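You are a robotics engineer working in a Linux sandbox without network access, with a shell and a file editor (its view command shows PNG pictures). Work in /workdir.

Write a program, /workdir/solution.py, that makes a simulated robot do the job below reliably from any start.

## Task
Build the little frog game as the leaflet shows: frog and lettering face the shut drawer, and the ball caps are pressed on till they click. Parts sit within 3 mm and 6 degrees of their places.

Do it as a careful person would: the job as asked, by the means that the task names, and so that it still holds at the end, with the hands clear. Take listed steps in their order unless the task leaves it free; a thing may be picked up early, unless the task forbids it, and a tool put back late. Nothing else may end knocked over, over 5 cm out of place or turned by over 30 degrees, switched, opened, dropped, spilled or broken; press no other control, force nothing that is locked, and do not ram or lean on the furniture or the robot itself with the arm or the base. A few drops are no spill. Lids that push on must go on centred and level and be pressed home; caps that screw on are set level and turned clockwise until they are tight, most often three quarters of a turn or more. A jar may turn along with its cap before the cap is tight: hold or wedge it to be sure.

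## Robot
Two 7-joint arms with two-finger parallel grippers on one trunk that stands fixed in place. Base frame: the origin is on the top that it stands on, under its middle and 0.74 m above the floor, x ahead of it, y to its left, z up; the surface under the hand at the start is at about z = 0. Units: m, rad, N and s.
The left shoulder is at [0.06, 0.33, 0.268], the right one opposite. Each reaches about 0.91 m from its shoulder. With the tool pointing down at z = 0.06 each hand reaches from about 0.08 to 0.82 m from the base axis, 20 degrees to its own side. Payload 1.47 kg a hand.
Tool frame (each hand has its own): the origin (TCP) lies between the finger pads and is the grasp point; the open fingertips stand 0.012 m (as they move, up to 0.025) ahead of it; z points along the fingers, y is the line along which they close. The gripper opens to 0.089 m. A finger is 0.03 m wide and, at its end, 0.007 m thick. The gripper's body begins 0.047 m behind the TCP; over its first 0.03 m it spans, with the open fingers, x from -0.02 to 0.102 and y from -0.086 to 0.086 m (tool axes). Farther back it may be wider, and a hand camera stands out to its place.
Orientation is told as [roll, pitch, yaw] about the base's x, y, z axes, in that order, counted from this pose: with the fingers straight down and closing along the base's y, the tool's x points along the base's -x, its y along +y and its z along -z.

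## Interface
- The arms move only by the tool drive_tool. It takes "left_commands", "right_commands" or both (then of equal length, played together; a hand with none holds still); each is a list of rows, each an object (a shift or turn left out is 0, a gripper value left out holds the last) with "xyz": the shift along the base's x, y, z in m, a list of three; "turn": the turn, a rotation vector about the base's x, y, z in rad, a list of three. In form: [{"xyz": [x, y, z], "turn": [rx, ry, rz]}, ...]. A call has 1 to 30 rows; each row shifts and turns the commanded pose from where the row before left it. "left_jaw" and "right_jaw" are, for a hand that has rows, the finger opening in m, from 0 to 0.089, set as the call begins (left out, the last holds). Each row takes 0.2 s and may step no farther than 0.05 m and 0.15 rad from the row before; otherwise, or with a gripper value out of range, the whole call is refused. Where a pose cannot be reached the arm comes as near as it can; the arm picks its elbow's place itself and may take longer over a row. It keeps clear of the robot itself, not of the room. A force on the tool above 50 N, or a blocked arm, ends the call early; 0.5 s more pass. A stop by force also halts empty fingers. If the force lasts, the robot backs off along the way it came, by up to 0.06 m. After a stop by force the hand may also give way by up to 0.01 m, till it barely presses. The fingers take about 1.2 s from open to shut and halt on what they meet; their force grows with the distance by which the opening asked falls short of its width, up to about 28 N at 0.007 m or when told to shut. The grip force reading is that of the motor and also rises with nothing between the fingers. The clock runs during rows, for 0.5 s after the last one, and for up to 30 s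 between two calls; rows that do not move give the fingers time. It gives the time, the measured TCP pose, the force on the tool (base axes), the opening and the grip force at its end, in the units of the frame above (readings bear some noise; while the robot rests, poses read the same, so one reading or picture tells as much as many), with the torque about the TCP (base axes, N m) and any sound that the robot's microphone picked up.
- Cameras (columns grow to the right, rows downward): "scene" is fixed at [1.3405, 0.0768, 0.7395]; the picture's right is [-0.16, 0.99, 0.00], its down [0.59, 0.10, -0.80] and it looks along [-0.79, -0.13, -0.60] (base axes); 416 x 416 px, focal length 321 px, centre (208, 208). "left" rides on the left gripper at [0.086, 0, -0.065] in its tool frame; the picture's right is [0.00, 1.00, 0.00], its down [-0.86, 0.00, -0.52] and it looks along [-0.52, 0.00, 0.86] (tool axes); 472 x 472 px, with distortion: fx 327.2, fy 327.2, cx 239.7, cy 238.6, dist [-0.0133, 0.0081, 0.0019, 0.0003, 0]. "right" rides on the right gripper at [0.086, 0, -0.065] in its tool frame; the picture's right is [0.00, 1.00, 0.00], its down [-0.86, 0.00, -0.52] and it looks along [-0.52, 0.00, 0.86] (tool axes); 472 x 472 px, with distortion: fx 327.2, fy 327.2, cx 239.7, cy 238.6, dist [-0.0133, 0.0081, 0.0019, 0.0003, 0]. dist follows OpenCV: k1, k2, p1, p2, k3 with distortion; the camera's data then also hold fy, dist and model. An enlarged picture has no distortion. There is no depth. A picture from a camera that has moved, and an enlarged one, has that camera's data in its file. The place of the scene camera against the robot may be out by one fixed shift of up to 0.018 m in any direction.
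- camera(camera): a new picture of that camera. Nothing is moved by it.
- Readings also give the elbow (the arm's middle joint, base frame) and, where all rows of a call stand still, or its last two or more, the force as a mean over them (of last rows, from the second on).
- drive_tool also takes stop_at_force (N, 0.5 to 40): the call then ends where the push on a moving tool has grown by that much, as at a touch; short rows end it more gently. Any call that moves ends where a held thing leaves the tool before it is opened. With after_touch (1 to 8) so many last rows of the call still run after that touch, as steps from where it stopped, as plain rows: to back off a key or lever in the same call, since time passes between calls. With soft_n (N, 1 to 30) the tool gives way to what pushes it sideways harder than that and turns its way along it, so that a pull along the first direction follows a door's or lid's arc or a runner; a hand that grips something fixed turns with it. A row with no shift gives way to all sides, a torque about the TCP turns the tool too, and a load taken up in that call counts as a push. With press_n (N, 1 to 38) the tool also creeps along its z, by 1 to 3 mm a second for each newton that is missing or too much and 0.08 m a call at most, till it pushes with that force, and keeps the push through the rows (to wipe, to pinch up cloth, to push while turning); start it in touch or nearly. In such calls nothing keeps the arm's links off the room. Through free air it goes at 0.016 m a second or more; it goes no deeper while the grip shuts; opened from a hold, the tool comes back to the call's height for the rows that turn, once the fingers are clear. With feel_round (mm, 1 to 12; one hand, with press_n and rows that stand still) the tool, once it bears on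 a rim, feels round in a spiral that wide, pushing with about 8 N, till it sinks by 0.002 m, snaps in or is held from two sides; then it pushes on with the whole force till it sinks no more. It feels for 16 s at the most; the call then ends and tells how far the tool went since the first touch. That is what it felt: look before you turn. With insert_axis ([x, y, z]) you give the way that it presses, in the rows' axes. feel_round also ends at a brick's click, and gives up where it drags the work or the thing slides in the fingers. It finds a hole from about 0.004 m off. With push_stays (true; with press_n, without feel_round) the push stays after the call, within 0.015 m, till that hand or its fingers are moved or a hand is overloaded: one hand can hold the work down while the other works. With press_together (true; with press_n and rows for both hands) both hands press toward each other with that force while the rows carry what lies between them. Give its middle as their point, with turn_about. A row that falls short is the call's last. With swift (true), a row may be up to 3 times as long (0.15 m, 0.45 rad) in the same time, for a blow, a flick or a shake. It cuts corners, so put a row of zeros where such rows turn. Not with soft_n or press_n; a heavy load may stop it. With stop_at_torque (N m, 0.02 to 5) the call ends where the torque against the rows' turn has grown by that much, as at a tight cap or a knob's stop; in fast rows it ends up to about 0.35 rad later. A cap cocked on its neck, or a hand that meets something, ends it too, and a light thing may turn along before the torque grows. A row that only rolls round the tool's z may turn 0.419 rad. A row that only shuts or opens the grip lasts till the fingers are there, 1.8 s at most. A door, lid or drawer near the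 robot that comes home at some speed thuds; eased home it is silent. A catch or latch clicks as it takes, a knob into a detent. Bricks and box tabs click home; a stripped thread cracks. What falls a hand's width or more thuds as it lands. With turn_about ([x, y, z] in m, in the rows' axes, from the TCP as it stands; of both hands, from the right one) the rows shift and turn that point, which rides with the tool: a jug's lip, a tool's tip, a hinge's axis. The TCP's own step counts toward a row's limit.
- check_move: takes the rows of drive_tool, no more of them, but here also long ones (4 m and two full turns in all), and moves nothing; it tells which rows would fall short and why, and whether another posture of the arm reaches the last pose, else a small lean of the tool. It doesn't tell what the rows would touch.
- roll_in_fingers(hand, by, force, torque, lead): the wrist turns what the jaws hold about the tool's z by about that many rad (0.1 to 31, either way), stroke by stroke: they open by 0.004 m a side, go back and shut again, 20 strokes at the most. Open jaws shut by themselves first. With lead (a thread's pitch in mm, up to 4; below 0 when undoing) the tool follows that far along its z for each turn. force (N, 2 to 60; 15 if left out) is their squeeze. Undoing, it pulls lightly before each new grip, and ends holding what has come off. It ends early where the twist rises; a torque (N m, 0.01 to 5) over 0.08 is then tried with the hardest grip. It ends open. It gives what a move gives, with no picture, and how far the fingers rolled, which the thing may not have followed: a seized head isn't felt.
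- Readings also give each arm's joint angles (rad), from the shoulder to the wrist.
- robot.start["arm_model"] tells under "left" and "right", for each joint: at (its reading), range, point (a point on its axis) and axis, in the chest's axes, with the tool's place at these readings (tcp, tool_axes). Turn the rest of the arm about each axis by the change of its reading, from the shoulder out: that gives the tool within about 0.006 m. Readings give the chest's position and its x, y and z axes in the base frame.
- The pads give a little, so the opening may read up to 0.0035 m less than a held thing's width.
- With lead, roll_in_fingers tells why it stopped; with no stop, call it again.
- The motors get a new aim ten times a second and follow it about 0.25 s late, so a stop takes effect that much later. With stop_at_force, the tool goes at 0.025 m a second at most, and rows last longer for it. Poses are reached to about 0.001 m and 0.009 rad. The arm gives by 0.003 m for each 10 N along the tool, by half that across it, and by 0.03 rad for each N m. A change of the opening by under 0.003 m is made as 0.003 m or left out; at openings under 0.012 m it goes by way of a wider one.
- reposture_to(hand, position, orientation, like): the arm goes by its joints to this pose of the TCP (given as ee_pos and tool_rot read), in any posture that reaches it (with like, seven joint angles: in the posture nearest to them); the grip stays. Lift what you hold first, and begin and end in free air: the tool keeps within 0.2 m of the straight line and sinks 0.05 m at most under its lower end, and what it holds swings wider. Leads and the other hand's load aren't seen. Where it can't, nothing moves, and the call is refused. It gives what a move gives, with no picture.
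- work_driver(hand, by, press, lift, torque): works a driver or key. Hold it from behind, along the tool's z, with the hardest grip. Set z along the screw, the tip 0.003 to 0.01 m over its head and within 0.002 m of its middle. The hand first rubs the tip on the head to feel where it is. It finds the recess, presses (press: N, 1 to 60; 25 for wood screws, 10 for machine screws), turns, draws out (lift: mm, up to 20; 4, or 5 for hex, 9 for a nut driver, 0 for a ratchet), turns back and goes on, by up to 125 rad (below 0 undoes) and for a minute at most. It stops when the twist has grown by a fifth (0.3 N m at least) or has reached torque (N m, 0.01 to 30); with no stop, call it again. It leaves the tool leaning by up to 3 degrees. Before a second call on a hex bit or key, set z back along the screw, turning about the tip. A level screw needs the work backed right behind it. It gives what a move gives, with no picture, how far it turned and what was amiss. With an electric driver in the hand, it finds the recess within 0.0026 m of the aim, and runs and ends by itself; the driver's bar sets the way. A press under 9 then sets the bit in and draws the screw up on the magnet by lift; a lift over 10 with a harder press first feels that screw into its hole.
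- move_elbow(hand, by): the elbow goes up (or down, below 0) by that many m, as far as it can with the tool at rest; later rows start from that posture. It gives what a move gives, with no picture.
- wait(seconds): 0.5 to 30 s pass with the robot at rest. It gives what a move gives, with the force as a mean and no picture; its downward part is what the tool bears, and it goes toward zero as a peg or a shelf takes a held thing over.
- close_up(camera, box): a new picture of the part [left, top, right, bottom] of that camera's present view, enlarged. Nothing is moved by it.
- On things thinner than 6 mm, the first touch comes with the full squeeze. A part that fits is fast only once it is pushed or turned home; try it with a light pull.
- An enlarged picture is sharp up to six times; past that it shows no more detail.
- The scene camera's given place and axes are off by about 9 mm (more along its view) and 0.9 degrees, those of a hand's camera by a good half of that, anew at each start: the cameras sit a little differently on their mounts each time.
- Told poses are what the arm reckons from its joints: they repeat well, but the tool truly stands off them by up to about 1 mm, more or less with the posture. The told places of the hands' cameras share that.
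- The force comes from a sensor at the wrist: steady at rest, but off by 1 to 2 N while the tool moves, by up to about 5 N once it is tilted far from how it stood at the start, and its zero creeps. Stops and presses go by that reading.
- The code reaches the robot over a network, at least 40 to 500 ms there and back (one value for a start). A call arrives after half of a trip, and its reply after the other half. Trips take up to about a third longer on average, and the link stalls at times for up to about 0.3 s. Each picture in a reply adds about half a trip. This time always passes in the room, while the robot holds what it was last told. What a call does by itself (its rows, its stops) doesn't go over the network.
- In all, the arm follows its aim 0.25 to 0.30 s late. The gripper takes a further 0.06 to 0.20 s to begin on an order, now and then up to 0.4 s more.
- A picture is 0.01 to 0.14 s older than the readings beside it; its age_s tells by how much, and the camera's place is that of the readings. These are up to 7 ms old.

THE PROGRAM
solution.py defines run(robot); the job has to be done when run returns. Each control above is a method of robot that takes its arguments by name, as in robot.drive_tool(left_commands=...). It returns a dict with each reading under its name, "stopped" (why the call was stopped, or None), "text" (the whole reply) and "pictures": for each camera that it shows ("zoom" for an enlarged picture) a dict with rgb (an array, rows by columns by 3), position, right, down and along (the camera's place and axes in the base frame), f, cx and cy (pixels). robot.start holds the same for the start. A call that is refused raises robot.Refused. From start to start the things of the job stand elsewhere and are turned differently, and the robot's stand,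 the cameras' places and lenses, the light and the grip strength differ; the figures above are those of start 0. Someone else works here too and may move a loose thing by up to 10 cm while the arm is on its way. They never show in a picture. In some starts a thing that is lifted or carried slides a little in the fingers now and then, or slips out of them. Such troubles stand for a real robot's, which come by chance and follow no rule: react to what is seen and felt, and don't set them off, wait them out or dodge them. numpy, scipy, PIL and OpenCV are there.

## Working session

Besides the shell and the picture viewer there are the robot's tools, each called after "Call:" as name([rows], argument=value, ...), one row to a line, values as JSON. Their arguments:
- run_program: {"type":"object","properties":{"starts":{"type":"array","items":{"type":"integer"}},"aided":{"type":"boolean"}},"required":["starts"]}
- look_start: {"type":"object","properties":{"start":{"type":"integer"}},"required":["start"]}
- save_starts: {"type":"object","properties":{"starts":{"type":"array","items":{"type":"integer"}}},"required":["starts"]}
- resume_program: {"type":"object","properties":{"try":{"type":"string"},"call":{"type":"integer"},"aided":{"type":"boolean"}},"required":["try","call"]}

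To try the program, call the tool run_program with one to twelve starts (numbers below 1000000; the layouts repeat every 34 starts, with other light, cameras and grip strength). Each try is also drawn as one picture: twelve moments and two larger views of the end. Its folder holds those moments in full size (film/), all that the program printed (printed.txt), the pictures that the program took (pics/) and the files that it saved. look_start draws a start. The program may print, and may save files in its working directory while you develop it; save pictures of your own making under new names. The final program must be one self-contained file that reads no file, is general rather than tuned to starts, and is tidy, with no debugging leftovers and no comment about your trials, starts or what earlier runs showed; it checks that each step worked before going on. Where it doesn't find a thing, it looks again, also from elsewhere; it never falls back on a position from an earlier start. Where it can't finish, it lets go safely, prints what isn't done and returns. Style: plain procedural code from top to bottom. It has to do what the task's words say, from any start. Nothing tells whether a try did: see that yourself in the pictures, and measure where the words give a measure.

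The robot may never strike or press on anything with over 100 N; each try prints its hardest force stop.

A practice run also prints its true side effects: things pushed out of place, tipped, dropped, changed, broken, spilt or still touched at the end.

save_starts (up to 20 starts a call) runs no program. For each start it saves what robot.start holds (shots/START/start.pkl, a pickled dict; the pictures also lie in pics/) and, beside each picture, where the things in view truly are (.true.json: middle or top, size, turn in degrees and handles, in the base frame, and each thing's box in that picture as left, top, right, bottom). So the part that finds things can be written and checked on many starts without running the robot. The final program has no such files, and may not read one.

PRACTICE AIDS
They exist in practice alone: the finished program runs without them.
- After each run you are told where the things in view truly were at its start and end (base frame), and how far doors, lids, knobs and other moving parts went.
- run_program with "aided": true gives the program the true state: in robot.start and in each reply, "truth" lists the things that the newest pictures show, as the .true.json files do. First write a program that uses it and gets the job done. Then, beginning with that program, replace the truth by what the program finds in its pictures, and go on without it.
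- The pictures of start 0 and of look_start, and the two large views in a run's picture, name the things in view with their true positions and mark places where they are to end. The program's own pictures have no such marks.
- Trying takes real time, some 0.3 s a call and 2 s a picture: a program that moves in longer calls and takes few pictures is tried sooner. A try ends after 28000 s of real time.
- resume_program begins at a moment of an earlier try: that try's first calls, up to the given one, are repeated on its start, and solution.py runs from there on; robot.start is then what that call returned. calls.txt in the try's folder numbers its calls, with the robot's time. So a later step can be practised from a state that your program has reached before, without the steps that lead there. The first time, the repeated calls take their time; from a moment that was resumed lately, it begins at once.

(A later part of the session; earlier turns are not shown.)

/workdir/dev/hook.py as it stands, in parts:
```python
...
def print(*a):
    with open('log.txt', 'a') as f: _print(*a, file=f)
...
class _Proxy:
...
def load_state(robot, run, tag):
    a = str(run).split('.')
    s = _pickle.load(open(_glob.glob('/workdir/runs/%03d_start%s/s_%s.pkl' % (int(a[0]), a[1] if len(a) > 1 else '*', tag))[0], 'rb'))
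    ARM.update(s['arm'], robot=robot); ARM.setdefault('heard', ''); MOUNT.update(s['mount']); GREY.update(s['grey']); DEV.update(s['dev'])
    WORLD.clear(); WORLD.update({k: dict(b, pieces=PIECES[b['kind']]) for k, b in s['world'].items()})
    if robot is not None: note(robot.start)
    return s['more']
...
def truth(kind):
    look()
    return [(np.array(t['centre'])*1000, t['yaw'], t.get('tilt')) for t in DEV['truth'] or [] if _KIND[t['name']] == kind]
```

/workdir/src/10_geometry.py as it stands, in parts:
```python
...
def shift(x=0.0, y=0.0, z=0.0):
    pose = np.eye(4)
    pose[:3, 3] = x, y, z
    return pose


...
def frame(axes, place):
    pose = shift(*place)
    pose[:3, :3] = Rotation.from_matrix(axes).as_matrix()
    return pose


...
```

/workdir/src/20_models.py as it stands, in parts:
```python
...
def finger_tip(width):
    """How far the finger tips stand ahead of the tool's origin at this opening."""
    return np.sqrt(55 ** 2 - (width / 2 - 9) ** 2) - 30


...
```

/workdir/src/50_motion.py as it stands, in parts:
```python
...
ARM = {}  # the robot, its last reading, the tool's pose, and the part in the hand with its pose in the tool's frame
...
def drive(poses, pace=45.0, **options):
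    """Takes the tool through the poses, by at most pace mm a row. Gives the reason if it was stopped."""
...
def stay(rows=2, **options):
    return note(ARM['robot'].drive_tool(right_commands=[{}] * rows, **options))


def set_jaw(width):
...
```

```bash
cd /workdir && cat src/80* src/90*
```

```text
# ---------------------------------------------------------------- picking up and putting down

def refit(name, view, leeway=(4, 4, 0.5, 0.002, 0.002, 0.02)):
    """Corrects the pose of the case or a rack, and so of all that is in it; tells whether it is seen there."""
    pose = flat(*WORLD[name]['pose'][:2, 3], yaw_of(WORLD[name]['pose']))
    if name == 'case':
        body = fit(body_of(name, pose), [view], others_than(name), 6, leeway)
    else:
        body = fit(filled(name, pose), [view], others_than(name, *contents(name)), 6, leeway)
    trace('refit', name, view['camera'], body['score'], sum(m['total'] for m in body['matches']), six(inv(pose) @ body['pose']))
    seen = body['score'] > 0.5 and len(body['matches'][0]['points']) > 40
    if seen:
        move_base(name, body['pose'])
    return seen


def confirm(name):
    """Looks at a thing from where the hand is and corrects its pose. Gives the name of what isn't seen there, if any."""
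    body = WORLD[name]
    if name == 'case':
        return None if refit(name, look()) else name
    if 'base' in body:
        view = look()
        base_seen = refit(body['base'], view)
        found = fit(body, [view], others_than(name), 4, (1, 1, 0.2, 0.004, 0.004, 0.015))
        trace('confirm', name, found['score'], six(inv(body['pose']) @ found['pose']))
        if found['score'] < (0.4 if base_seen else 0.65):
            return name if base_seen else body['base']
        body.update(pose=found['pose'], seat=inv(WORLD[body['base']]['pose']) @ found['pose'])
        return None
    middle, radius = extent(body)
    found = locate(body['kind'], [look('right', middle, radius + 25)], others_than(name), middle, 20)
    trace('confirm', name, found['merit'], found['score'], six(inv(body['pose']) @ found['pose']))
    if found['merit'] < 0.6:
        return name
    flipped = body['kind'] == 'wheel' and norm(turn_between(body['pose'], found['pose'])) > PI / 2
    body['pose'] = found['pose'] @ spin(flipped * PI * Z_AXIS)
    return None


def apart(first, second):
    """How far the same thing at two poses lies from itself, at the most."""
    return norm(corners_of(first) - corners_of(second), axis=1).max()


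def approach(name, choose):
    """Brings the open hand round a thing, with the grasp that choose gives for where it lies."""
    for _ in range(6):
        grasp = choose()
        if not grasp:
            return None
        trace('grasp', name, grasp['cost'], six(inv(grasp['hold'])), grasp['jaw'])
        planned = dict(WORLD[name])
        travel(planned['pose'] @ inv(grasp['hold']) @ shift(z=-STAND_OFF), grasp['jaw'])
        lost = confirm(name)
        if lost:
            find_again(lost)
        elif apart(planned, WORLD[name]) < 8:
            goal = WORLD[name]['pose'] @ inv(grasp['hold'])
            if not drive([goal @ shift(z=15 - STAND_OFF), goal], stop_at_force=5) and at(goal):
                return grasp
            drive([goal @ shift(z=-STAND_OFF)])
    raise Failed(f'the hand could not get at the {name}')


def take(name, choose):
    """Grips a thing; gives the grasp, or None if there is none."""
    for _ in range(4):
        grasp = approach(name, choose)
        if not grasp:
            return None
        set_jaw(0)
        if abs(ARM['width'] - grasp['width']) < 3.5:
            error = inv(ARM['tool']) @ WORLD[name]['pose'] @ inv(grasp['hold'])
            ARM.update(held=name, hold=shift(error[0, 3], 0, error[2, 3]) @ grasp['hold'], grasp=grasp, origin=dict(WORLD[name]))
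            WORLD[name].pop('base', None)
            return grasp
        let_go(grasp['jaw'], STAND_OFF)
    raise Failed(f'the {name} could not be gripped')


def let_go(width, back=55):
    if ARM['held']:
        move_base(ARM['held'], held_body()['pose'])
        ARM['held'] = None
    set_jaw(width)
    drive([ARM['tool'] @ shift(z=-back)], pace=15, stop_at_force=15)


def holding():
    return ARM['held'] and abs(ARM['width'] - ARM['grasp']['width']) < 5


def scene_view(middle, radius):
    """A view of the scene camera, slid so that the case lies right in it; none if the case isn't seen."""
    view = look('scene', middle, radius)
    case = fit(WORLD['case'], [view], others_than('case'), 4, (3, 3, 0.01, 1e-4, 1e-4, 1e-4))
    trace('scene view', case['score'], six(inv(WORLD['case']['pose']) @ case['pose']))
    if case['score'] < 0.5:
        return []
    view['centre'] = view['centre'] + project(view, carry(case['pose'] @ inv(WORLD['case']['pose']), middle)) - project(view, middle)
    return [view]


def measure_hold(views):
    """Finds the held part, which may have slid in the fingers, in the views."""
    part, others = held_body(), others_than()
    views = [dict(view, screens=view['screens'][:-1]) for view in views]
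    best = None
    for reach, leeway, bar in ((3, (0.5, 0.3, 0.4, 0.004, 0.01, 0.004), 0), (8, (4, 0.5, 4, 0.01, 0.15, 0.01), 0.08),
                               (20, (10, 0.5, 10, 0.02, 0.4, 0.02), 0.15)):
        found = fit(part, views, others, reach, leeway, ARM['tool'], 0.15)
        trace('hold', reach, len(views), found['score'], six(inv(ARM['tool']) @ found['pose'] @ inv(part['pose']) @ ARM['tool']))
        best = found if not best or found['score'] > best['score'] + bar else best
    if best['score'] < 0.35:
        raise Failed(f"the {ARM['held']} isn't seen in the hand")
    ARM['hold'] = inv(ARM['tool']) @ best['pose']


def measure_at_case():
    """Finds the case and the held part in the same pictures; tells whether the case is still there."""
    own = look()
    middle, radius = extent(held_body())
    if ARM['held'] == 'drawer' or not refit('case', own):
        middle, radius = extent(WORLD['case'])
        views = scene_view(middle, 1.7 * radius)
        if not views:
            return False
    else:
        views = scene_view(middle - [0, 0, 25], radius + 60)
    measure_hold([own] + views)
    return True


def follow(way, beyond, force):
    """Moves the held part along a straight way and a little beyond, till it meets something. Gives how far it fell short."""
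    ahead = unit(way[-1][:3, 3] - way[0][:3, 3])
    drive([pose @ inv(ARM['hold']) for pose in (shift(*ahead * 5) @ way[0], shift(*ahead * beyond) @ way[-1])], stop_at_force=force)
    if not holding():
        raise Failed(f"the {ARM['held']} slipped from the fingers")
    trace('follow', six(inv(way[-1]) @ held_body()['pose']))
    return (way[-1] - held_body()['pose'])[:3, 3] @ ahead


def lift():
    drive([shift(z=25) @ ARM['tool']], stop_at_force=15)
    if not holding():
        raise Failed(f"the {ARM['held']} slipped from the fingers")


def way_for(ways):
    """The best of the ways for what the hand holds, as it holds it now."""
    pair = best_pair([dict(ARM['grasp'], hold=ARM['hold'])], ways, obstacles())
    return pair and pair['way']


def set_down(pose):
    """Lays the held part on the table."""
    way = way_down(pose)[0][1]
    travel(way[0] @ inv(ARM['hold']))
    measure_hold([look()])
    follow(way, 2, 3)
    let_go(ARM['grasp']['jaw'])


def move_aside(name, kept_free):
    """Lays a part down at a handy place."""
    def choose():
        choices = pickable(name, WORLD[name]['pose'], obstacles(name))
        pose = place_aside(name, choices, kept_free)
        return None if pose is None else best_pair(choices, way_down(pose), obstacles(name))

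    grasp = take(name, choose)
    if not grasp:
        raise Failed(f'there is no way to move the {name}')
    lift()
    set_down(grasp['way'][-1])


# ---------------------------------------------------------------- the steps of the leaflet

NUDGES = [(0, 0), (0, 0), (1.3, 0), (-1.3, 0), (0, 1.3), (0, -1.3), (1.6, 1.6), (-1.6, -1.6), (1.6, -1.6), (-1.6, 1.6)]


def check_case():
    """Measures the case anew from above."""
    for turn in (140, 220):
        travel(lookout(WORLD['case']['pose'][:3, 3], turn), 89)
        pose = fit(WORLD['case'], [look()], others_than('case'), 25, on_table(25))
        if pose['score'] > 0.6:
            move_base('case', pose['pose'])
        if not confirm('case'):
            return calibrate_scene()
        find_again('case')
    raise Failed('the case could not be measured')


def walk_case(path):
    start = path[0]
    grasp = take('case', lambda: walking_grasp(path) if apart(WORLD['case'], body_of('case', start)) < 12 else None)
    if grasp:
        post = inv(grasp['hold'])[:3, 3]
        drive([pose @ inv(ARM['hold']) for pose in strokes_along(grasp['path'], post)], stop_at_force=22)
        let_go(grasp['jaw'])
    check_case()


def clear_lane():
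    """Moves small parts and the case till the drawer has a free way in."""
    for _ in range(10):
        path, in_way = plan_lane()
        trace('lane', len(path), six(inv(path[0]) @ path[-1]), in_way)
        if not in_way and len(path) == 1:
            return
        for name in in_way:
            move_aside(name, swept_area(path))
        if len(path) > 1:
            walk_case(path)
        else:
            check_case()
    raise Failed('the way for the drawer could not be cleared')


def fetch(name):
    """Picks a part up so that it can go in; where no grasp allows that, it is first laid down at a better place."""
    for _ in range(3):
        if name == 'drawer':
            clear_lane()
        if take(name, lambda: grasp_for(name, ways_in(name))):
            return lift()
        move_aside(name, corners_of(WORLD['case']))
    raise Failed(f'no grasp was found for the {name}')


def hover(name):
    """Brings the held part to the start of its way in, as measured there. Gives that way."""
    for _ in range(5):
        way = way_for(ways_in(name))
        if not way:
            raise Failed(f'the {name} has no way in as it is held')
        case = WORLD['case']['pose']
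        travel(way[0] @ inv(ARM['hold']))
        if not measure_at_case():
            find_again('case')
            continue
        way = [WORLD['case']['pose'] @ inv(case) @ pose for pose in way]
        if apart(held_body(), dict(held_body(), pose=way[0])) < 9:
            return way
    raise Failed(f'the {name} could not be lined up')


def put_in(name):
    """Lowers or slides the held part in and lets go; if it catches, it is lined up anew."""
    kind = WORLD[name]['kind']
    for x, y in NUDGES:
        way = hover(name)
        ARM['heard'] = ''
        nudge = shift(*WORLD['case']['pose'][:3, :3] @ (x, y, 0) if kind != 'drawer' else (0, 0, x))
        short = follow([nudge @ pose for pose in way], 0 if kind == 'drawer' else 3, 6)
        if short < 3:
            seat = inv(WORLD['case']['pose']) @ shift(z=-LET_GO.get(kind, 0)) @ way[-1]
            let_go(ARM['grasp']['width'] + 8)
            WORLD[name].update(base='case', seat=seat, pose=WORLD['case']['pose'] @ seat)
            return
        drive([way[0] @ inv(ARM['hold'])], pace=15, stop_at_force=20)
    raise Failed(f'the {name} would not go in')


def shut_drawer():
    """Slides the drawer shut by its knob."""
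    ways = lambda: [(0, [WORLD['drawer']['pose'], WORLD['case']['pose'] @ seats('drawer')[0]])]
    grasp = take('drawer', lambda: grasp_for('drawer', ways(), handle='knob'))
    if not grasp:
        raise Failed("the drawer's knob is out of reach")
    shut = WORLD['case']['pose'] @ seats('drawer')[0]
    follow([held_body()['pose'], shut @ shift(y=-6)], 0, 6)
    drive([shut @ shift(y=3) @ inv(ARM['hold'])], pace=1, stop_at_force=4)
    trace('shut', six(inv(shut) @ held_body()['pose']))
    let_go(grasp['jaw'])
    WORLD['drawer'].update(base='case', seat=seats('drawer')[0], pose=shut)


def press_cap(name):
    """Presses a cap on with the tips of the shut fingers."""
    points = obstacles(name)
    top = carry(WORLD[name]['pose'], (0, 0, 35 + finger_tip(0)))
    tools = [upright(*top, azimuth(top) + turn * DEG) for turn in (180, 135, 225, 90, 270, 45, 315)]
    for tool, (path, chains, room) in zip(tools, arm_paths([[tool, shift(z=STAND_OFF) @ tool] for tool in tools])):
        if room > 0 and free_room(points, path, chains, 0, 10, 12) > 10:
            break
    else:
        raise Failed(f'the {name} is out of reach')
    travel(shift(z=30) @ tool, 0)
    if confirm(name):
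        raise Failed(f"the {name} isn't on its pin")
    top = carry(WORLD[name]['pose'], (0, 0, 35 + finger_tip(0)))
    tool = frame(tool[:3, :3], top)
    drive([shift(z=20) @ tool, shift(z=-3) @ tool], stop_at_force=3)
    trace('touch', ARM['tool'][2, 3] - top[2])
    for force in (9, 16, 23, 30, 38, 38):
        stay(7, press_n=force)
        trace('pressed', force, ARM['tool'][2, 3] - top[2])
        if 'snap' in ARM['heard']:
            break
    drive([shift(z=45) @ ARM['tool']], pace=15)
    if 'snap' not in ARM['heard']:
        raise Failed(f'the {name} did not click')


def recover():
    """After a mishap: frees the hand, and finds what has fallen out of it."""
    name = ARM['held']
    if not name:
        return
    if not holding():
        WORLD[name]['pose'] = held_body()['pose']
        ARM['held'] = None
        find_again(name)
    elif name == 'case' or ARM['origin'].get('base') == 'case':
        let_go(ARM['grasp']['jaw'])
    else:
        set_down(ARM['origin']['pose'])
        WORLD[name] = ARM['origin']


def fit_part(name):
    for _ in range(5):
        try:
            if WORLD[name].get('base') != 'case':
                fetch(name)
                put_in(name)
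            if name == 'drawer':
                shut_drawer()
            if WORLD[name]['kind'] == 'cap':
                press_cap(name)
            lost = confirm(name)
            trace('seated', name, lost)
            return
        except Failed as trouble:
            trace('TROUBLE', trouble)
            recover()
    raise Failed(f'the {name} is not in')


def run(robot):
    begin(robot)
    survey()
    for name in PARTS:
        fit_part(name)
    travel(raised(ARM['tool'], 300))
```

```bash
cd /workdir && cat runs/028_start0/printed.txt | cut -c1-250 | tail -30; cat runs/028_start0/log.txt | cut -c1-250 | tail -20; cat dev/hook.py dev/full.py dev/sum.py dev/lg.sh dev/build.py
```

```text
   #244 768s drive 7 {'press_n': 16} [440.2  51.9 228.4] F [-3.8 -5.3 15.3] w 0.0 j [0.1 0. ]   
   #245 770s drive 7 {'press_n': 23} [441.   52.1 228.3] F [-7.5 -8.1 24. ] w 0.0 j [0.1 0. ]   
   #246 773s drive 7 {'press_n': 30} [441.9  53.1 228.5] F [-6.5 -8.6 29.2] w 0.0 j [0.1 0. ]   
   #247 775s drive 7 {'press_n': 38} [443.6  54.3 228.4] F [-6.8 -9.6 37.9] w 0.0 j [0.1 0. ]   
   #248 777s drive 7 {'press_n': 38} [443.8  54.6 228.4] F [-7.3 -8.5 38.9] w 0.0 j [0.1 0. ]   
   #249 779s drive 3  [439.6  52.2 245.5] F [-0.3  0.1  0.3] w 0.0 j [0.2 0. ]   
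   #250 view 65 right
[(array([268., -83., 186.]), 94.0, 0), (array([442.,  52., 187.]), 116.0, 0)] [{'name': 'ball cap', 'centre': [0.268, -0.083, 0.186], 'size': [0.025, 0.025, 0.035], 'yaw': 94.0, 'tilt': 0, 'foot_top_z': [0.168, 0.203]}, {'name': 'ball cap', 'centre':
# ---- development hooks
import pickle as _pickle, time as _time, glob as _glob, traceback as _tb
np.set_printoptions(precision=1, suppress=True, linewidth=200)
_print = print
def print(*a):
    with open('log.txt', 'a') as f: _print(*a, file=f)
DEV = dict(calls=0, views=0, truth=None, quiet=False)
def six(T): return np.r_[T[:3,3], Rotation.from_matrix(T[:3,:3]).as_rotvec()/DEG]
_KIND={'game case':'case','score drawer':'drawer','frog':'frog','ball cap':'cap','mill wheel':'wheel','mill post':'post','bridge':'bridge','back board':'back','side board':'side','leaflet':'leaflet'}
def true_body(t):
    k=_KIND[t['name']];c=1000*np.array(t['centre']);T=flat(c[0],c[1],t['yaw']*DEG,c[2])
    if k=='leaflet': return body_of(k,flat(c[0],c[1],t['yaw']*DEG)@shift(0,-96.5,0))
    if k=='cap' and t['tilt']>45: T=T@spin(PI/2*Y_AXIS)
    co=corners_of(body_of(k,np.eye(4)));m=(co.min(0)+co.max(0))/2
    if k=='case': m[2]=88.5
    return body_of(k,T@shift(*-m))
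class _Proxy:
    def __init__(s, robot): s._r = robot; s.start = robot.start; s.Refused = robot.Refused
    def __getattr__(s, name):
        f = getattr(s._r, name)
        def call(**kw):
            DEV['calls'] += 1
            r = f(**kw)
            if r.get('truth'): DEV['truth'] = r['truth']
            if name in ('camera', 'close_up'): return r
            extra = [l for l in r['text'].split('\n') if l.split(':')[0] not in r and 'joints allow' not in l and l.strip()]
            opts = {k: (round(v, 4) if isinstance(v, float) else v) for k, v in kw.items() if 'commands' not in k and k not in ('position', 'orientation', 'like')}
            print('   #%d %.0fs %s' % (DEV['calls'], r['time_s'], name[:5]), len(kw.get('right_commands', [])), opts or '', 1000*np.array(r['right_ee_pos']), 'F', np.array(r['right_force']),
                  'w %.1f' % (1000*r['right_width']), 'j', np.array(r['right_joint angles'])[[2, 6]], (r['stopped'] or '')[:95], extra or '', 'HEARD ' + r['heard'] if r.get('heard') else '')
            return r
        return call
_look = look
def look(camera='right', middle=None, radius=None):
    DEV['truth'] = None
    v = _look(camera, middle, radius); DEV['views'] += 1; v['n'] = DEV['views']
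    _pickle.dump(dict(view={k: (x if k != 'rgb' else x.astype(np.float16)) for k, x in v.items() if k not in ('masks', 'screens')}, joints=ARM['reading']['right_joint angles'], tool=ARM['tool'], width=ARM['width'], truth=DEV['truth'], grey=dict(GREY), mount=dict(MOUNT),
        world={k: _lean(b) for k, b in WORLD.items()}, held=ARM['held'], hold=ARM['hold'], call=DEV['calls']), open('v_%03d.pkl' % DEV['views'], 'wb'))
    print('   #%d view %d %s' % (DEV['calls'], DEV['views'], camera))
    return v
def _lean(b): return {k: x for k, x in b.items() if k not in ('matches', 'pieces')}
def save_state(tag, **more):
    print('=== STATE', tag, 'call', DEV['calls'])
    arm = {k: x for k, x in ARM.items() if k not in ('robot', 'reading')}
    _pickle.dump(dict(arm=arm, world={k: _lean(b) for k, b in WORLD.items()}, mount=MOUNT, grey=GREY, dev=dict(DEV), more=more), open('s_%s.pkl' % tag, 'wb'))
def load_state(robot, run, tag):
    a = str(run).split('.')
    s = _pickle.load(open(_glob.glob('/workdir/runs/%03d_start%s/s_%s.pkl' % (int(a[0]), a[1] if len(a) > 1 else '*', tag))[0], 'rb'))
    ARM.update(s['arm'], robot=robot); ARM.setdefault('heard', ''); MOUNT.update(s['mount']); GREY.update(s['grey']); DEV.update(s['dev'])
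    WORLD.clear(); WORLD.update({k: dict(b, pieces=PIECES[b['kind']]) for k, b in s['world'].items()})
    if robot is not None: note(robot.start)
    return s['more']
def trace(*a): print('  *', *[round(float(x), 2) if isinstance(x, float) else x for x in a])
def truth(kind):
    look()
    return [(np.array(t['centre'])*1000, t['yaw'], t.get('tilt')) for t in DEV['truth'] or [] if _KIND[t['name']] == kind]
_fit_part, _run = fit_part, run
DEV['sweeps'] = 0
def fit_part(name):
    save_state(name.replace(' ', ''))
    try: _fit_part(name)
    except Failed as e:
        trace('GAVE UP', name, e, truth(WORLD[name]['kind'])); _print('gave up', name)
def run(robot):
    try: _run(_Proxy(robot))
    except Exception: print(_tb.format_exc()); _print('EXC', _tb.format_exc()[-200:])
    print('=== END')
_find_again = find_again
def find_again(name):
    trace('AGAIN', name); save_state('again%d' % DEV['calls']); old = WORLD[name]['pose']; _find_again(name); trace('AGAIN found', name, six(inv(old) @ WORLD[name]['pose']))
import sys,glob,re
# sum.py RUN[.START]: the troubles of runs
for a in sys.argv[1:]:
    p=a.split('.')
    for d in sorted(glob.glob('/workdir/runs/%03d_start%s'%(int(p[0]),p[1] if len(p)>1 else '*')),key=lambda d:int(d.split('start')[1])):
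        L=open(d+'/log.txt').read().split('\n');print('#####',d.split('/')[-1]);part='';call=''
        for l in L:
            m=re.match(r'\s+#(\d+)',l);call=m.group(1) if m else call
            if l.startswith('=== STATE') and 'again' not in l: part=l.split()[2]
            if re.search(r'TROUBLE|GAVE UP|Error|Failed|left the tool|\* lane|AGAIN|RETRY|blocked|HEARD (?!snap)',l) or re.match(r'  \* seated \S+( \d)? (?!None)[a-z]',l): print(' ',part,'#'+call,l.strip()[:200])
#!/bin/bash
# lg.sh RUN.START from to : log lines between two calls, shortened
d=$(ls -d /workdir/runs/$(printf %03d ${1%.*})_start${1#*.})
awk -v a=$2 -v b=$3 '{ if (match($0,/^ +#[0-9]+/)) { n=substr($1,2)+0 } if (n>=a && n<=b) print }' $d/log.txt | grep -v "^ *#[0-9]* [0-9]*s drive 1  \[" | sed "s/'stop_at_force'/sf/; s/'right_jaw'/jaw/; s/ (right hand)//; s/the force on the tool changed.*/FORCE/; s/; the commanded.*//; s/  */ /g; s/\[ /[/g" | grep -v "${4:-ZZZZ}" | cut -c1-170
import glob,sys
s=''.join(open(f).read() for f in sorted(glob.glob('/workdir/src/[0-9]*.py')))
for f in sys.argv[1:]: s+='\n\n'+open('/workdir/dev/'+f+'.py').read()
compile(s,'solution.py','exec');open('/workdir/solution.py','w').write(s);print(len(s.split('\n')),'lines')
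```

```bash
cd /workdir && tail -1 runs/028_start0/log.txt; dev/lg.sh 27.0 225 290
```

```text
[(array([268., -83., 186.]), 94.0, 0), (array([442.,  52., 187.]), 116.0, 0)] [{'name': 'ball cap', 'centre': [0.268, -0.083, 0.186], 'size': [0.025, 0.025, 0.035], 'yaw': 94.0, 'tilt': 0, 'foot_top_z': [0.168, 0.203]}, {'name': 'ball cap', 'centre': [0.442, 0.052, 0.187], 'size': [0.025, 0.025, 0.035], 'yaw': 116.0, 'tilt': 0, 'foot_top_z': [0.169, 0.204]}]
 #225 view 60 right
 * confirm cap 1 0.96 0.96 [0.1 -2. -0.2 0.1 0.1 0.2]
 #226 624s drive 3 {sf: 5} [549.2 64.7 26.2] F [-0.2 -0.3 0.1] w 38.8 j [0.3 0.8] 
 #227 626s drive 2 {jaw: 0.0} [549. 64.6 26. ] F [-0.1 -0.2 0.3] w 24.4 j [0.3 0.8] 
 #229 629s drive 1 {sf: 15} [549. 65.1 51.4] F [0.2 -0.3 -0.3] w 24.4 j [0.3 0.8] 
 #230 636s drive 27 [262. -68.8 327.4] F [-0.7 0.4 -1. ] w 24.4 j [0.6 -0.5] 
 #231 642s drive 3 {sf: 10} [261.7 -69.2 207.7] F [-0.3 0.7 -0.5] w 24.4 j [0.6 -0.2] 
 #232 view 61 right
 * refit case right 0.9 68 [-0.9 -0.9 0.1 0. 0.1 -0.2]
 #233 view 62 scene
 * scene view 0.62 [1. 0.1 0. -0. 0. 0. ]
 * hold 3 2 0.57 [-0.4 0.4 0.7 0. 0.7 0. ]
 * hold 8 2 0.61 [-1. 0.7 1.1 -0. 1.9 -0.2]
 * hold 20 2 0.62 [-1. 0.7 1.1 0. 1.9 -0.4]
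 #234 645s drive 2 {sf: 6} [261.9 -69.5 188.1] F [-0.7 0.9 0.9] w 24.4 j [0.5 -0.2] stopped in row 2: FORCE
 * follow [-0.8 -0.3 -0.5 -0.1 0.4 -0.4]
 #235 647s drive 2 {jaw: 0.033} [262.8 -69.3 187.6] F [-0.4 0.6 -0.7] w 33.2 j [0.5 -0.2] 
 #237 651s drive 4 {sf: 15} [240.6 -18.6 186.5] F [-0.4 0.4 -0.9] w 33.2 j [0.5 -0.2] 
 #238 657s drive 24 {jaw: 0.0} [268.3 -81.9 257.4] F [0. 0. 0.1] w 0.0 j [0.3 -0.1] 
 #239 view 63 right
 * refit case right 0.78 62 [0.5 1.2 0.2 0. 0. 0.3]
 * confirm cap 1 0.96 [-0.6 0.2 0. -0.1 0. -0.1]
 #240 660s drive 2 {sf: 3} [267.4 -83.3 228.8] F [-0.6 -0.3 1. ] w 0.0 j [0.3 -0.1] stopped in row 2: FORCE
 * touch 1.25
 #241 662s drive 7 {'press_n': 9} [267.4 -83.1 227.6] F [-3.6 -4. 10.8] w 0.0 j [0.3 -0.1] HEARD snap
 * pressed 9 0.05
 #242 664s drive 4 [267. -83.9 268.2] F [0.1 0. 0. ] w 0.0 j [0.3 -0.1] 
 #243 view 64 right
 * refit case right 0.7 64 [0.3 0.1 0.2 0. 0. 0. ]
 * confirm cap 1 0.95 [0.4 -0.5 -0. -0. 0. -0.1]
 * seated cap 1 None
=== STATE cap2 call 243
 * grasp cap 2 0.79 [16.7 4.5 17.5 75.7 -58.1 -58.1] 49
 #244 671s drive 22 {jaw: 0.049} [783.7 -353.4 241.8] F [-0.1 0.1 0. ] w 48.8 j [-0.1 -0. ] 
 #245 678s drive 4 {sf: 10, jaw: 0.049} [783.3 -352.2 95.9] F [0. 0. 0.4] w 48.8 j [-0.1 -0. ] 
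 #246 view 65 right
 * confirm cap 2 0.96 0.97 [-0. -2.4 1.2 0. 0. 0. ]
 #247 683s drive 3 {sf: 5} [803.6 -355.7 28.4] F [-0.1 -0.1 0.4] w 48.8 j [-0. -0.] 
 #248 685s drive 2 {jaw: 0.0} [803.6 -355.6 28.9] F [-0.1 0.1 0.6] w 34.8 j [-0. -0.] 
 #250 688s drive 1 {sf: 15} [803.7 -355.8 54.4] F [-0.2 0. 0.4] w 34.8 j [-0. -0.] 
 #251 692s drive 19 [549.6 -325.3 246.8] F [0. -0.2 -0.6] w 34.8 j [-0.3 1.8] 
 #252 701s drive 5 {sf: 10} [550.4 -324.6 57. ] F [-0.3 0. -0.2] w 34.8 j [-0.3 1.9] 
 #253 view 66 right
 * hold 3 1 0.87 [-0.3 0.7 -0.1 -0. -0.1 -0. ]
 * hold 8 1 0.84 [-0.2 0.8 0.2 -0.1 -1.3 0.1]
 * hold 20 1 0.83 [-0.6 0.8 0.1 -0.1 -0.1 -0.1]
 #254 704s drive 2 {sf: 3} [549.8 -326.2 29.2] F [0. 0.1 0.5] w 34.8 j [-0.3 1.9] stopped in row 2: FORCE
 * follow [0.2 -0.7 0.9 -0.2 -0.1 -0.1]
 #255 706s drive 2 {jaw: 0.049} [549.8 -326.2 29.1] F [-0.2 -0.1 -0.1] w 49.2 j [-0.3 1.9] 
 #257 710s drive 4 {sf: 15} [549.6 -311.5 82.2] F [-0.1 -0.1 -0.3] w 49.2 j [-0.3 1.9] 
 * grasp cap 2 2.82 [13.9 0. 18. -127.3 -0. 127.3] 39
 #258 715s drive 19 {jaw: 0.039} [548.1 -330.6 238. ] F [0. 0.1 0. ] w 39.2 j [-0.3 -0. ] 
 #259 722s drive 4 {sf: 10, jaw: 0.039} [548.5 -330.9 96.3] F [0.3 -0.1 0.4] w 39.2 j [-0.3 -0.1] 
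 #260 view 67 right
 * confirm cap 2 0.95 0.96 [-0.2 -0.8 -0.8 0.1 0.1 0.1]
 #261 726s drive 3 {sf: 5} [548.7 -333. 26.1] F [-0.2 -0.3 0.3] w 39.2 j [-0.3 -0.2] 
 #262 728s drive 2 {jaw: 0.0} [548.6 -333.1 26.3] F [-0.2 0. 0.5] w 24.4 j [-0.3 -0.1] 
 #264 731s drive 1 {sf: 15} [548.8 -333.3 51.7] F [-0.2 -0.1 -0.2] w 24.4 j [-0.3 -0.1] 
 #265 738s drive 30 [431.9 65.5 326.7] F [-0.5 1. -0.7] w 24.4 j [0. -1.] 
 #266 744s drive 3 {sf: 10} [431.2 65.8 207.4] F [-0.6 1.2 -0.3] w 24.4 j [0.1 -0.8] 
 #267 view 68 right
 * refit case right 0.89 102 [-0.1 -1.2 0. 0. 0. 0.1]
 #268 view 69 scene
 * scene view 0.88 [0.4 0.3 0. -0. 0. -0. ]
 * hold 3 2 0.74 [-0.6 0.5 0.1 -0. 0.1 -0. ]
 * hold 8 2 0.76 [-1. 0.7 0.3 -0. 1.3 -0.2]
 * hold 20 2 0.75 [-1. 0.7 0.3 -0.1 1.4 -0.3]
 #269 747s drive 2 {sf: 6} [431.6 64. 187.7] F [-1.8 0.5 3.8] w 24.4 j [0.1 -0.8] 
 * follow [-0.6 -0.1 -0.5 -0.3 0.4 -0.2]
 #270 749s drive 2 {jaw: 0.033} [431.7 64. 187.7] F [-0.8 0.8 -0.3] w 33.2 j [0.1 -0.8] HEARD snap
 #272 754s drive 4 {sf: 15} [397.5 106.5 185.7] F [-0.6 0.5 -0.2] w 33.2 j [0.1 -0.9] 
 #273 760s drive 25 {jaw: 0.0} [439.8 54.1 256.5] F [-0.2 0.1 0.3] w 0.0 j [0.1 0. ] 
 #274 view 70 right
 * refit case right 0.88 173 [0.2 0.6 -0. -0. 0. -0.1]
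 * confirm cap 2 0.95 [-0.4 0.5 0. -0. -0. -0.1]
 #275 763s drive 2 {sf: 3} [440. 52.1 228.4] F [-0.5 -0.5 1.1] w 0.0 j [0.1 0. ] stopped in row 2: FORCE
 * touch 1.16
 #276 765s drive 7 {'press_n': 9} [440.2 52.3 228.4] F [-3.2 -3.3 8.3] w 0.0 j [0.1 0. ] 
 * pressed 9 1.16
 #277 767s drive 3 [439.5 52. 268.2] F [-0.3 -0.1 0. ] w 0.0 j [0.1 0. ] 
 #278 view 71 right
 * refit case right 0.88 153 [0.1 0.1 0.1 -0. -0. -0. ]
 * confirm cap 2 0.95 [0. -0.3 -0. -0. -0. -0. ]
 * seated cap 2 None
 #279 769s drive 2 [439.1 51.7 324.6] F [-0.4 -0.2 0.1] w 0.0 j [0.2 0. ] 
=== END
```

```bash
cd /workdir && for s in 0 1 2 3 4 5 6 7 9 10 11 12; do echo "#### $s"; grep -E "STATE cap|HEARD|\* touch|\* pressed|\* follow" runs/027_start$s/log.txt | awk '/STATE cap1/{f=1} f' | sed "s/'stop_at_force'/sf/; s/'right_jaw'/jaw/; s/ (right hand)//; s/the force on the tool changed.*HEARD/FORCE HEARD/; s/  */ /g; s/\[ /[/g" | cut -c1-130; done | head -170
```

```text
#### 0
=== STATE cap1 call 222
 * follow [-0.8 -0.3 -0.5 -0.1 0.4 -0.4]
 * touch 1.25
 #241 662s drive 7 {'press_n': 9} [267.4 -83.1 227.6] F [-3.6 -4. 10.8] w 0.0 j [0.3 -0.1] HEARD snap
 * pressed 9 0.05
=== STATE cap2 call 243
 * follow [0.2 -0.7 0.9 -0.2 -0.1 -0.1]
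 * follow [-0.6 -0.1 -0.5 -0.3 0.4 -0.2]
 #270 749s drive 2 {jaw: 0.033} [431.7 64. 187.7] F [-0.8 0.8 -0.3] w 33.2 j [0.1 -0.8] HEARD snap
 * touch 1.16
 * pressed 9 1.16
#### 1
=== STATE cap1 call 244
 * follow [-0.2 -0.9 0.4 0.2 0.1 -0.3]
 * touch 1.15
 * pressed 9 0.75
 #265 628s drive 7 {'press_n': 16} [296. -85.9 226.9] F [-3. -5.4 15.7] w 0.0 j [0.2 -0.1] HEARD snap
 * pressed 16 -0.35
=== STATE cap2 call 267
 * follow [0.7 -1.9 -1.6 -0.1 0.2 -0.2]
 #282 669s drive 2 {jaw: 0.033} [419.9 97.5 189.5] F [-0.2 0.4 -0.2] w 33.6 j [0.4 2.4] HEARD snap
 * touch 0.68
 * pressed 9 0.58
#### 2
=== STATE cap1 call 305
 * follow [-0.9 -0.3 11.9 -0.2 0.6 -0.3]
 * follow [-0. -0.2 11.8 0.2 0.1 0.1]
 * follow [-0.1 0.1 11.6 -0.3 0.1 -0.1]
 * follow [0.4 -1. 11.8 0.3 0.2 0.4]
 * follow [-0.3 -0.6 13.1 0. 0.1 -0.1]
 * follow [0.2 0.3 12.1 0.1 -0.2 -0.3]
 * follow [-0.4 -0.5 11.3 0.2 -0. 0.2]
 * follow [0.2 -0.1 10.6 0.4 0.3 0.1]
 * follow [0.4 -0.3 9.4 0.2 -0.2 -0.4]
 * follow [-0.1 -0.4 -1.1 0.3 -0.1 -0.1]
 #380 858s drive 2 {sf: 3} [219.5 -94.3 227.9] F [-0.4 -0.2 0.5] w 0.0 j [-0.1 0. ] stopped in row 2: FORCE HEARD snap
 * touch 0.41
 * pressed 9 -0.19
=== STATE cap2 call 383
 * follow [0.7 0.3 -0.6 0.1 -0. 0.3]
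 * touch 1.07
 * pressed 9 0.67
 #407 926s drive 7 {'press_n': 16} [362.5 72.8 227.3] F [-4.9 -7. 15.6] w 0.0 j [0. 0.] HEARD snap
 * pressed 16 -0.03
#### 3
=== STATE cap1 call 261
 #269 792s drive 30 [641.6 -354. 259.5] F [0.7 -0.5 -1.1] w 0.0 j [-0.2 1. ] stopped in row 14: the held thing left the tool; the 
 * follow [-0.4 -0.3 -1.6 0. 0. 0.1]
 #293 856s drive 30 [462.8 -205.7 273.3] F [1.5 -0.5 -1.2] w 0.0 j [0.3 -0.3] stopped in row 15: the held thing left the tool; the
 * follow [-0.7 -0.5 4.6 -0.1 0.1 -0.4]
 * follow [-0.3 -0.2 -0.9 0.1 0.4 0.1]
 * touch 1.64
 #322 936s drive 7 {'press_n': 9} [340.5 -11.4 227.8] F [-1.7 -1.2 8.6] w 0.0 j [0.2 -0. ] HEARD snap
 * pressed 9 0.54
=== STATE cap2 call 324
 * follow [-1.2 0.2 -1. 0. 0.2 -0.2]
 #351 1009s drive 2 {jaw: 0.033} [453. 171.8 195.8] F [-0.3 -0.1 -0.6] w 33.5 j [0.1 -1.2] HEARD snap
 * touch 1.9
 * pressed 9 1.9
#### 4
=== STATE cap1 call 382
 * follow [2.1 -3.3 -0.5 -0.2 0.1 -0. ]
 * follow [1.2 -0.7 6.4 0. 0.3 0.2]
 * follow [1.6 -2.8 0.2 0.3 0.2 -0.1]
 * follow [1.1 -1.5 6.4 0.1 -0.2 -0.1]
 * follow [0.3 -1.4 4.4 0. 0.3 0.1]
=== STATE cap2 call 447
 * follow [0.3 0.7 11.2 0.2 -0.1 0.3]
 * follow [-0.2 0.4 11.3 0.2 0.1 0.2]
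 * follow [-0.8 0.3 11. 0.2 0. 0.1]
 * follow [-0.5 -1.2 8.7 0.1 -0.1 0.3]
 * follow [-0.3 0.3 10.7 -0.3 0.2 -0.3]
 * follow [0.4 0.7 7.5 0.2 -0.1 -0.2]
 * follow [-0.5 0.2 7.5 -0. 0.1 -0.2]
 * follow [0.6 0.5 7.9 -0.1 0.1 0.1]
 * follow [-0. 1.2 7.6 0. 0.2 0.2]
 * follow [1. 0. 6.6 0.2 -0.1 -0.2]
 * follow [6.8 0.3 0.3 -0.1 -0.2 0. ]
 * follow [0.3 0.7 6.4 -0.2 0.2 0. ]
 * follow [0.7 0.7 6.1 -0. -0.1 -0.3]
 * follow [1.1 0.6 6.6 -0.2 -0. -0.3]
 * follow [1. 0.3 6.6 -0.2 -0.3 -0.3]
 * follow [0.7 0.6 6.5 -0.1 0. 0.2]
 * follow [1.2 0.2 6.6 -0.1 -0.2 -0.2]
 * follow [0.1 0.3 6.9 0. 0.4 0.3]
 * follow [0.5 0.6 6.8 0. 0.2 0.3]
 * follow [0.8 0.1 7.1 0. 0. 0.1]
 * follow [0.8 0. 5.9 -0.5 -0.4 -0.4]
 * follow [0.8 0.3 -0.1 -0.1 -0.1 0.1]
 * follow [0.8 0.6 6.7 -0.2 -0.1 -0.2]
 * follow [0.1 0. 6.6 0.1 0.1 -0.3]
 * follow [0.2 0.6 6.9 -0.4 0.4 -0.2]
 * follow [-0.1 0.7 7.1 0.3 -0.3 -0.3]
 * follow [0.2 0.6 7.2 0.2 -0. -0.3]
 * follow [0.6 -0.1 7.6 -0.5 0. -0.3]
 * follow [0.5 0.6 7.3 -0.1 0.1 0.2]
 * follow [0.8 0. 8.2 -0.2 -0.2 0.2]
 * follow [-0.1 0.1 8. 0.1 0.2 0.1]
 * follow [0.6 -0.5 5.9 -0.3 -0.1 -0.1]
 * follow [7.4 0.2 0.2 -0.1 0.4 -0. ]
 * follow [1.2 0.5 6.2 -0.1 -0.1 -0.1]
 * follow [0.6 0.7 6.2 -0.1 0.1 -0.2]
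 * follow [0.5 0.3 6.1 -0.1 0. 0.2]
 * follow [-0.1 0.4 5.7 -0.1 0.1 0.3]
 * follow [1.3 0.9 5.6 0. -0.2 -0.2]
 * follow [0.4 0.5 5.9 0. -0.2 -0.2]
 * follow [0.3 0.2 5.8 0.1 -0.2 -0.2]
 * follow [0.7 -0.2 5.8 -0.2 0.5 0.3]
 * follow [-0.2 -0.3 5.6 -0. -0.1 0.2]
 * follow [0.3 1.1 5.7 -0.2 0.2 0.3]
 * follow [6.6 0.6 -0.7 0.4 0.1 0. ]
 * follow [-0.5 -2.6 -0.5 0.2 0.1 0.2]
 * follow [-0.6 -2.6 0.2 -0.1 -0. 0.4]
#### 5
=== STATE cap1 call 308
 * follow [-1.5 0.4 -0.2 -0.1 0.3 0.2]
 #322 849s drive 2 {jaw: 0.033} [454. -239.1 186.7] F [0.2 -1.1 -0.6] w 33.2 j [-0.1 0.5] HEARD snap
 * touch 1.51
 * pressed 9 1.51
=== STATE cap2 call 330
 #338 892s drive 19 [570.8 -303.9 248.6] F [-0.6 0.1 0. ] w 0.0 j [-0.3 1.8] stopped in row 19: the held thing left the tool; the 
 * follow [1.5 -1. 8.5 -0.1 0.2 0.1]
 * follow [2. -1.7 8.1 0.4 -0.1 -0.3]
 * follow [1.7 -1.6 8.4 0.4 -0.1 -0.5]
 * follow [1.5 -0.4 7.6 0.1 -0.2 0.1]
 * follow [1.8 -1.3 7.8 -0.1 0.1 -0.1]
 * follow [1.8 -1.4 7.7 0.2 -0. -0.1]
 * follow [0.8 -1. 7.4 -0.1 0.2 -0.1]
 * follow [1.4 -0.1 5.3 0.2 0.1 0.2]
 * follow [1.9 -0.9 7. -0.3 -0.2 0.3]
 * follow [2.1 -0.8 6.5 0.1 -0.2 -0.1]
#### 6
=== STATE cap1 call 250
 * follow [-1.1 0.5 5.2 0.3 0.1 0. ]
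 * follow [-0.9 0.3 -0.6 0. 0.2 0. ]
 * touch 1.42
 * pressed 9 0.92
 #278 648s drive 7 {'press_n': 16} [408.8 -230.1 227.3] F [-7.2 0.1 16.1] w 0.0 j [-2.1 -0.6] HEARD snap
 * pressed 16 -0.08
=== STATE cap2 call 280
 * follow [-0.1 3.1 1.2 -0. -0.2 0.2]
 * follow [0.1 1.8 1.1 -0.1 0.2 0.2]
 * follow [-0.1 1.2 0.8 -0.2 0.1 0.2]
 * follow [-0. 2.4 0.8 0.2 -0.3 0.1]
 * follow [0.1 2. 1.1 -0.3 -0. 0. ]
 * follow [-0.2 1.9 0.8 0. 0.1 -0. ]
#### 7
=== STATE cap1 call 280
 * follow [-0. 1.7 -1.3 -0.3 0.1 0. ]
 * touch 1.89
 #305 719s drive 7 {'press_n': 9} [434.3 -250. 228. ] F [-2.7 -0.5 8.8] w 0.0 j [-0.5 0.1] HEARD snap
 * pressed 9 0.59
=== STATE cap2 call 307
 #315 744s drive 30 [674.2 -174.2 258.5] F [0.3 -1. -0.2] w 0.0 j [-0.6 -1.6] stopped in row 13: the held thing left the tool; the
 * follow [-0.6 1.2 1.3 -0.1 0.1 -0.4]
 * follow [-0.5 0.8 0.8 -0.1 -0.2 -0.4]
 * follow [-0.2 1.5 0.5 -0.2 -0.3 -0.4]
 * follow [-1.3 1.2 0.5 -0.1 0.1 -0.1]
#### 9
=== STATE cap1 call 225
 * follow [0.2 0.3 5.5 0.1 0.6 -0.1]
 * follow [1.2 0.2 6. -0. -0.6 0.4]
 * follow [1.3 0.5 5.8 0.2 0.1 -0.4]
 * follow [1.3 0.3 5.9 -0.2 0.2 -0.2]
 * follow [0.6 0. 5. -0.1 0. -0.3]
 * follow [1. 0.6 5.4 0.3 0.2 -0.2]
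 * follow [1.1 0.4 4.6 0.1 -0.4 -0.3]
 * follow [1.4 0.8 5.2 -0. -0.2 -0.3]
 * follow [0.6 0.9 5. -0. -0.1 -0.4]
```

```bash
cd /workdir && cat > dev/t.py <<'EOF'
def run(robot):
    load_state(_Proxy(robot),'27.0','cap2')
    T0=ARM['tool'].copy()
    drive([shift(z=6) @ T0], pace=3)
    drive([shift(z=-2) @ T0], pace=1, stop_at_force=3)
    for f in (10,20,30,38):
        stay(10,press_n=f,soft_n=1)
    print(ARM['reading']['text'])
    drive([shift(z=45) @ ARM['tool']], pace=15)
    print(truth('cap'))
    # pull test
    set_jaw(45)
    g=frame(T0[:3,:3],(441,52.5,168+24+finger_tip(25)-8))
    drive([g],pace=10,stop_at_force=8)
    set_jaw(0)
    stay(3)
    for k in range(10):
        drive([shift(z=1.2) @ ARM['tool']],pace=2)
        stay(2)
    print(truth('cap'))
EOF
python dev/build.py hook t
```

```text
1752 lines
```

Call:
resume_program(try="027_start0", call=276, aided=true)

```text
start 0: the program ran to its end; ended at 819 s after 35 calls; force stops 0; side effects: rana cap1 is still touched; picture: runs/029_start0/film.png
truly, at the start (base frame, m): game case middle [0.416, -0.094, 0.089], turned 38.0 degrees; back board middle [0.138, 0.074, 0.07], turned 135.0 degrees; side board middle [0.173, 0.11, 0.053], turned 135.0 degrees; side board middle [0.209, 0.145, 0.053], turned 135.0 degrees; frog middle [0.601, -0.443, 0.033], turned 111.0 degrees; mill post middle [0.368, 0.163, 0.03], turned 135.0 degrees; bridge middle [0.283, 0.247, 0.033], turned -135.0 degrees; mill post middle [0.332, 0.198, 0.03], turned 135.0 degrees; bridge middle [0.23, 0.301, 0.033], turned -135.0 degrees; mill wheel middle [0.632, -0.012, 0.015], turned -143.0 degrees; score drawer middle [0.693, -0.201, 0.019], turned -140.0 degrees; ball cap middle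 [0.454, -0.32, 0.013], turned 39.0 degrees; ball cap middle [0.808, -0.357, 0.013], turned -92.0 degrees; leaflet middle [0.452, -0.537, 0.133], turned 141.0 degrees
truly, at the end (base frame, m): game case middle [0.416, -0.095, 0.092], turned 37.0 degrees; back board middle [0.356, -0.017, 0.127], turned 37.0 degrees; side board middle [0.329, -0.161, 0.107], turned 127.0 degrees; side board middle [0.503, -0.029, 0.113], turned 127.0 degrees; frog middle [0.417, -0.095, 0.094], turned 37.0 degrees; mill post middle [0.434, -0.161, 0.075], turned 37.0 degrees; bridge middle [0.361, -0.134, 0.076], turned -142.0 degrees; mill post middle [0.476, -0.129, 0.076], turned 37.0 degrees; bridge middle [0.469, -0.052, 0.08], turned -143.0 degrees; mill wheel middle [0.455, -0.146, 0.091], turned 37.0 degrees; score drawer middle [0.435, -0.116, 0.03], turned 37.0 degrees; ball cap middle [0.266, -0.083, 0.186], turned 93.0 degrees; ball cap middle [0.441, 0.05, 0.193], turned 119.0 degrees
```

```bash
cd /workdir && cut -c1-200 runs/029_start0/log.txt
```

```text
   #244 767s drive 3  [439.7  52.  229. ] F [-0.3  0.   0.2] w 0.0 j [0.1 0. ]   
   #245 769s drive 3 {'stop_at_force': 3} [440.   52.  228.5] F [-0.2 -0.2  0.7] w 0.0 j [0.1 0. ] stopped in row 3 (right hand): the force on the tool changed by as much as was asked; the comma  
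   #246 772s drive 10 {'press_n': 10, 'soft_n': 1} [440.   52.2 228.5] F [-1.4 -0.9 10. ] w 0.0 j [0.1 0. ]   
   #247 775s drive 10 {'press_n': 20, 'soft_n': 1} [439.9  51.9 228.4] F [-1.5 -0.1 20.2] w 0.0 j [0.1 0. ]   
   #248 778s drive 10 {'press_n': 30, 'soft_n': 1} [439.7  51.9 228.3] F [ 0.2  0.1 29.4] w 0.0 j [0.1 0. ]   
   #249 781s drive 10 {'press_n': 38, 'soft_n': 1} [439.6  51.9 228.2] F [-1.1 -1.2 38.8] w 0.0 j [0.1 0. ]   
time_s: 780.6
left_ee_pos: [-0.3502, 0.7876, 0.5077]
left_tool_rot: [-0.332, 0.208, -1.882]
left_force: [-0.1, -0.5, -0.5]
left_mean force: [-0.01, -0.56, -0.42]
left_ft_torque: [0.1, -0.01, -0.02]
left_width: 0.0888
left_gripper_force: 0.1
left_joint angles: [-2.262, 0.351, -0.065, 0.897, 0.033, 1.504, -1.019]
left_elbow: [-0.038, 0.443, 0.525]
right_ee_pos: [0.4396, 0.0519, 0.2282]
right_tool_rot: [0.004, 0.03, -2.349]
right_force: [-1.1, -1.2, 38.8]
right_mean force: [-1.19, -1.32, 37.0]
right_ft_torque: [-0.07, 0.02, -0.01]
right_width: 0.0
right_gripper_force: 21.6
right_joint angles: [0.654, 0.209, 0.148, 1.791, -0.038, 1.114, 0.023]
right_elbow: [0.1439, -0.2558, 0.5439]
right joints allow a turn about the tool's z of: [3.142, -3.142]
chest position: [-0.0003, 0.0, 0.268]
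chest axes: [[1.0, 0.0, 0.0006], [0.0, 1.0, 0.0001], [-0.0006, -0.0001, 1.0]]
   #250 782s drive 4  [433.4  44.8 243.2] F [-0.4  0.   0. ] w 0.0 j [0.2 0. ]   
   #251 view 65 right
[(array([268., -83., 186.]), 94.0, 0), (array([441.,  52., 187.]), 116.0, 0)]
   #252 785s drive 2 {'right_jaw': 0.045} [433.6  45.  244.1] F [-0.2 -0.4  0.1] w 44.8 j [0.2 0. ]   
   #253 786s drive 1  [433.6  45.  244. ] F [-0.3  0.   0.1] w 44.8 j [0.2 0. ]   
   #254 789s drive 4 {'stop_at_force': 8} [441.3  52.9 208.5] F [-0.2  0.   0.2] w 44.8 j [0.2 0. ]   
   #255 791s drive 2 {'right_jaw': 0.0} [440.8  53.3 208.3] F [-1.9  1.7  0.5] w 24.4 j [0.2 0. ]   
   #256 792s drive 1  [440.8  53.3 208.3] F [-2.1  1.8  0.5] w 24.4 j [0.2 0. ]   
   #257 793s drive 3  [440.8  53.3 208.3] F [-2.1  1.9  0.1] w 24.4 j [0.2 0. ]   
   #258 795s drive 1  [440.8  53.3 208.3] F [ 0.   1.9 -1.9] w 24.4 j [0.2 0. ]   
   #259 796s drive 2  [440.8  53.3 208.3] F [ 0.   0.6 -2.7] w 24.4 j [0.2 0. ]   
   #260 797s drive 1  [440.9  53.4 208.3] F [-2.4 -0.3 -4.2] w 24.4 j [0.2 0. ]   
   #261 798s drive 2  [440.9  53.4 208.3] F [-3.  -0.3 -4.3] w 24.4 j [0.2 0. ]   
   #262 800s drive 1  [441.2  53.3 208.3] F [-0.8  0.6 -9.1] w 24.4 j [0.2 0. ]   
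   #263 801s drive 2  [441.3  52.9 208.8] F [-0.2  0.1 -8.7] w 24.4 j [0.2 0. ]   
   #264 802s drive 1  [441.1  52.9 209.2] F [-0.9  0.  -9.7] w 24.4 j [0.2 0. ]   
   #265 804s drive 2  [441.3  52.9 209.3] F [-0.5 -1.1 -9.8] w 24.4 j [0.2 0. ]   
   #266 805s drive 1  [441.1  51.9 210.5] F [ -0.9  -1.9 -10.8] w 24.4 j [0.2 0. ]   
   #267 806s drive 2  [441.   52.  210.4] F [ -0.6  -2.1 -10.8] w 24.4 j [0.2 0. ]   
   #268 807s drive 1  [441.4  51.9 210.5] F [ -1.   -3.1 -11.8] w 24.4 j [0.2 0. ]   
   #269 808s drive 2  [441.4  51.9 210.6] F [ -0.7  -3.2 -11.8] w 24.4 j [0.2 0. ]   
   #270 810s drive 1  [440.7  51.6 211.5] F [ -0.8  -3.3 -12. ] w 24.4 j [0.2 0. ]   
   #271 811s drive 2  [440.7  51.6 211.7] F [ -0.9  -3.1 -11.7] w 24.4 j [0.2 0. ]   
   #272 812s drive 1  [441.2  51.1 212.5] F [ -1.2  -3.5 -12.2] w 24.4 j [0.2 0. ]   
   #273 814s drive 2  [441.3  51.  212.6] F [ -1.   -3.7 -12.2] w 24.4 j [0.2 0. ]   
   #274 815s drive 1  [441.3  51.1 213.4] F [ -1.2  -4.3 -12.6] w 24.4 j [0.2 0. ]   
   #275 816s drive 2  [441.4  51.2 213.4] F [ -1.2  -4.3 -12.5] w 24.4 j [0.2 0. ]   
   #276 817s drive 1  [440.8  51.4 214.5] F [ -1.2  -4.2 -12.8] w 24.4 j [0.2 0. ]   
   #277 818s drive 2  [440.8  51.5 214.6] F [ -1.   -4.2 -12.6] w 24.4 j [0.2 0. ]   
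   #278 view 66 right
[(array([266., -83., 186.]), 93.0, 2), (array([441.,  50., 193.]), 119.0, 2)]
```

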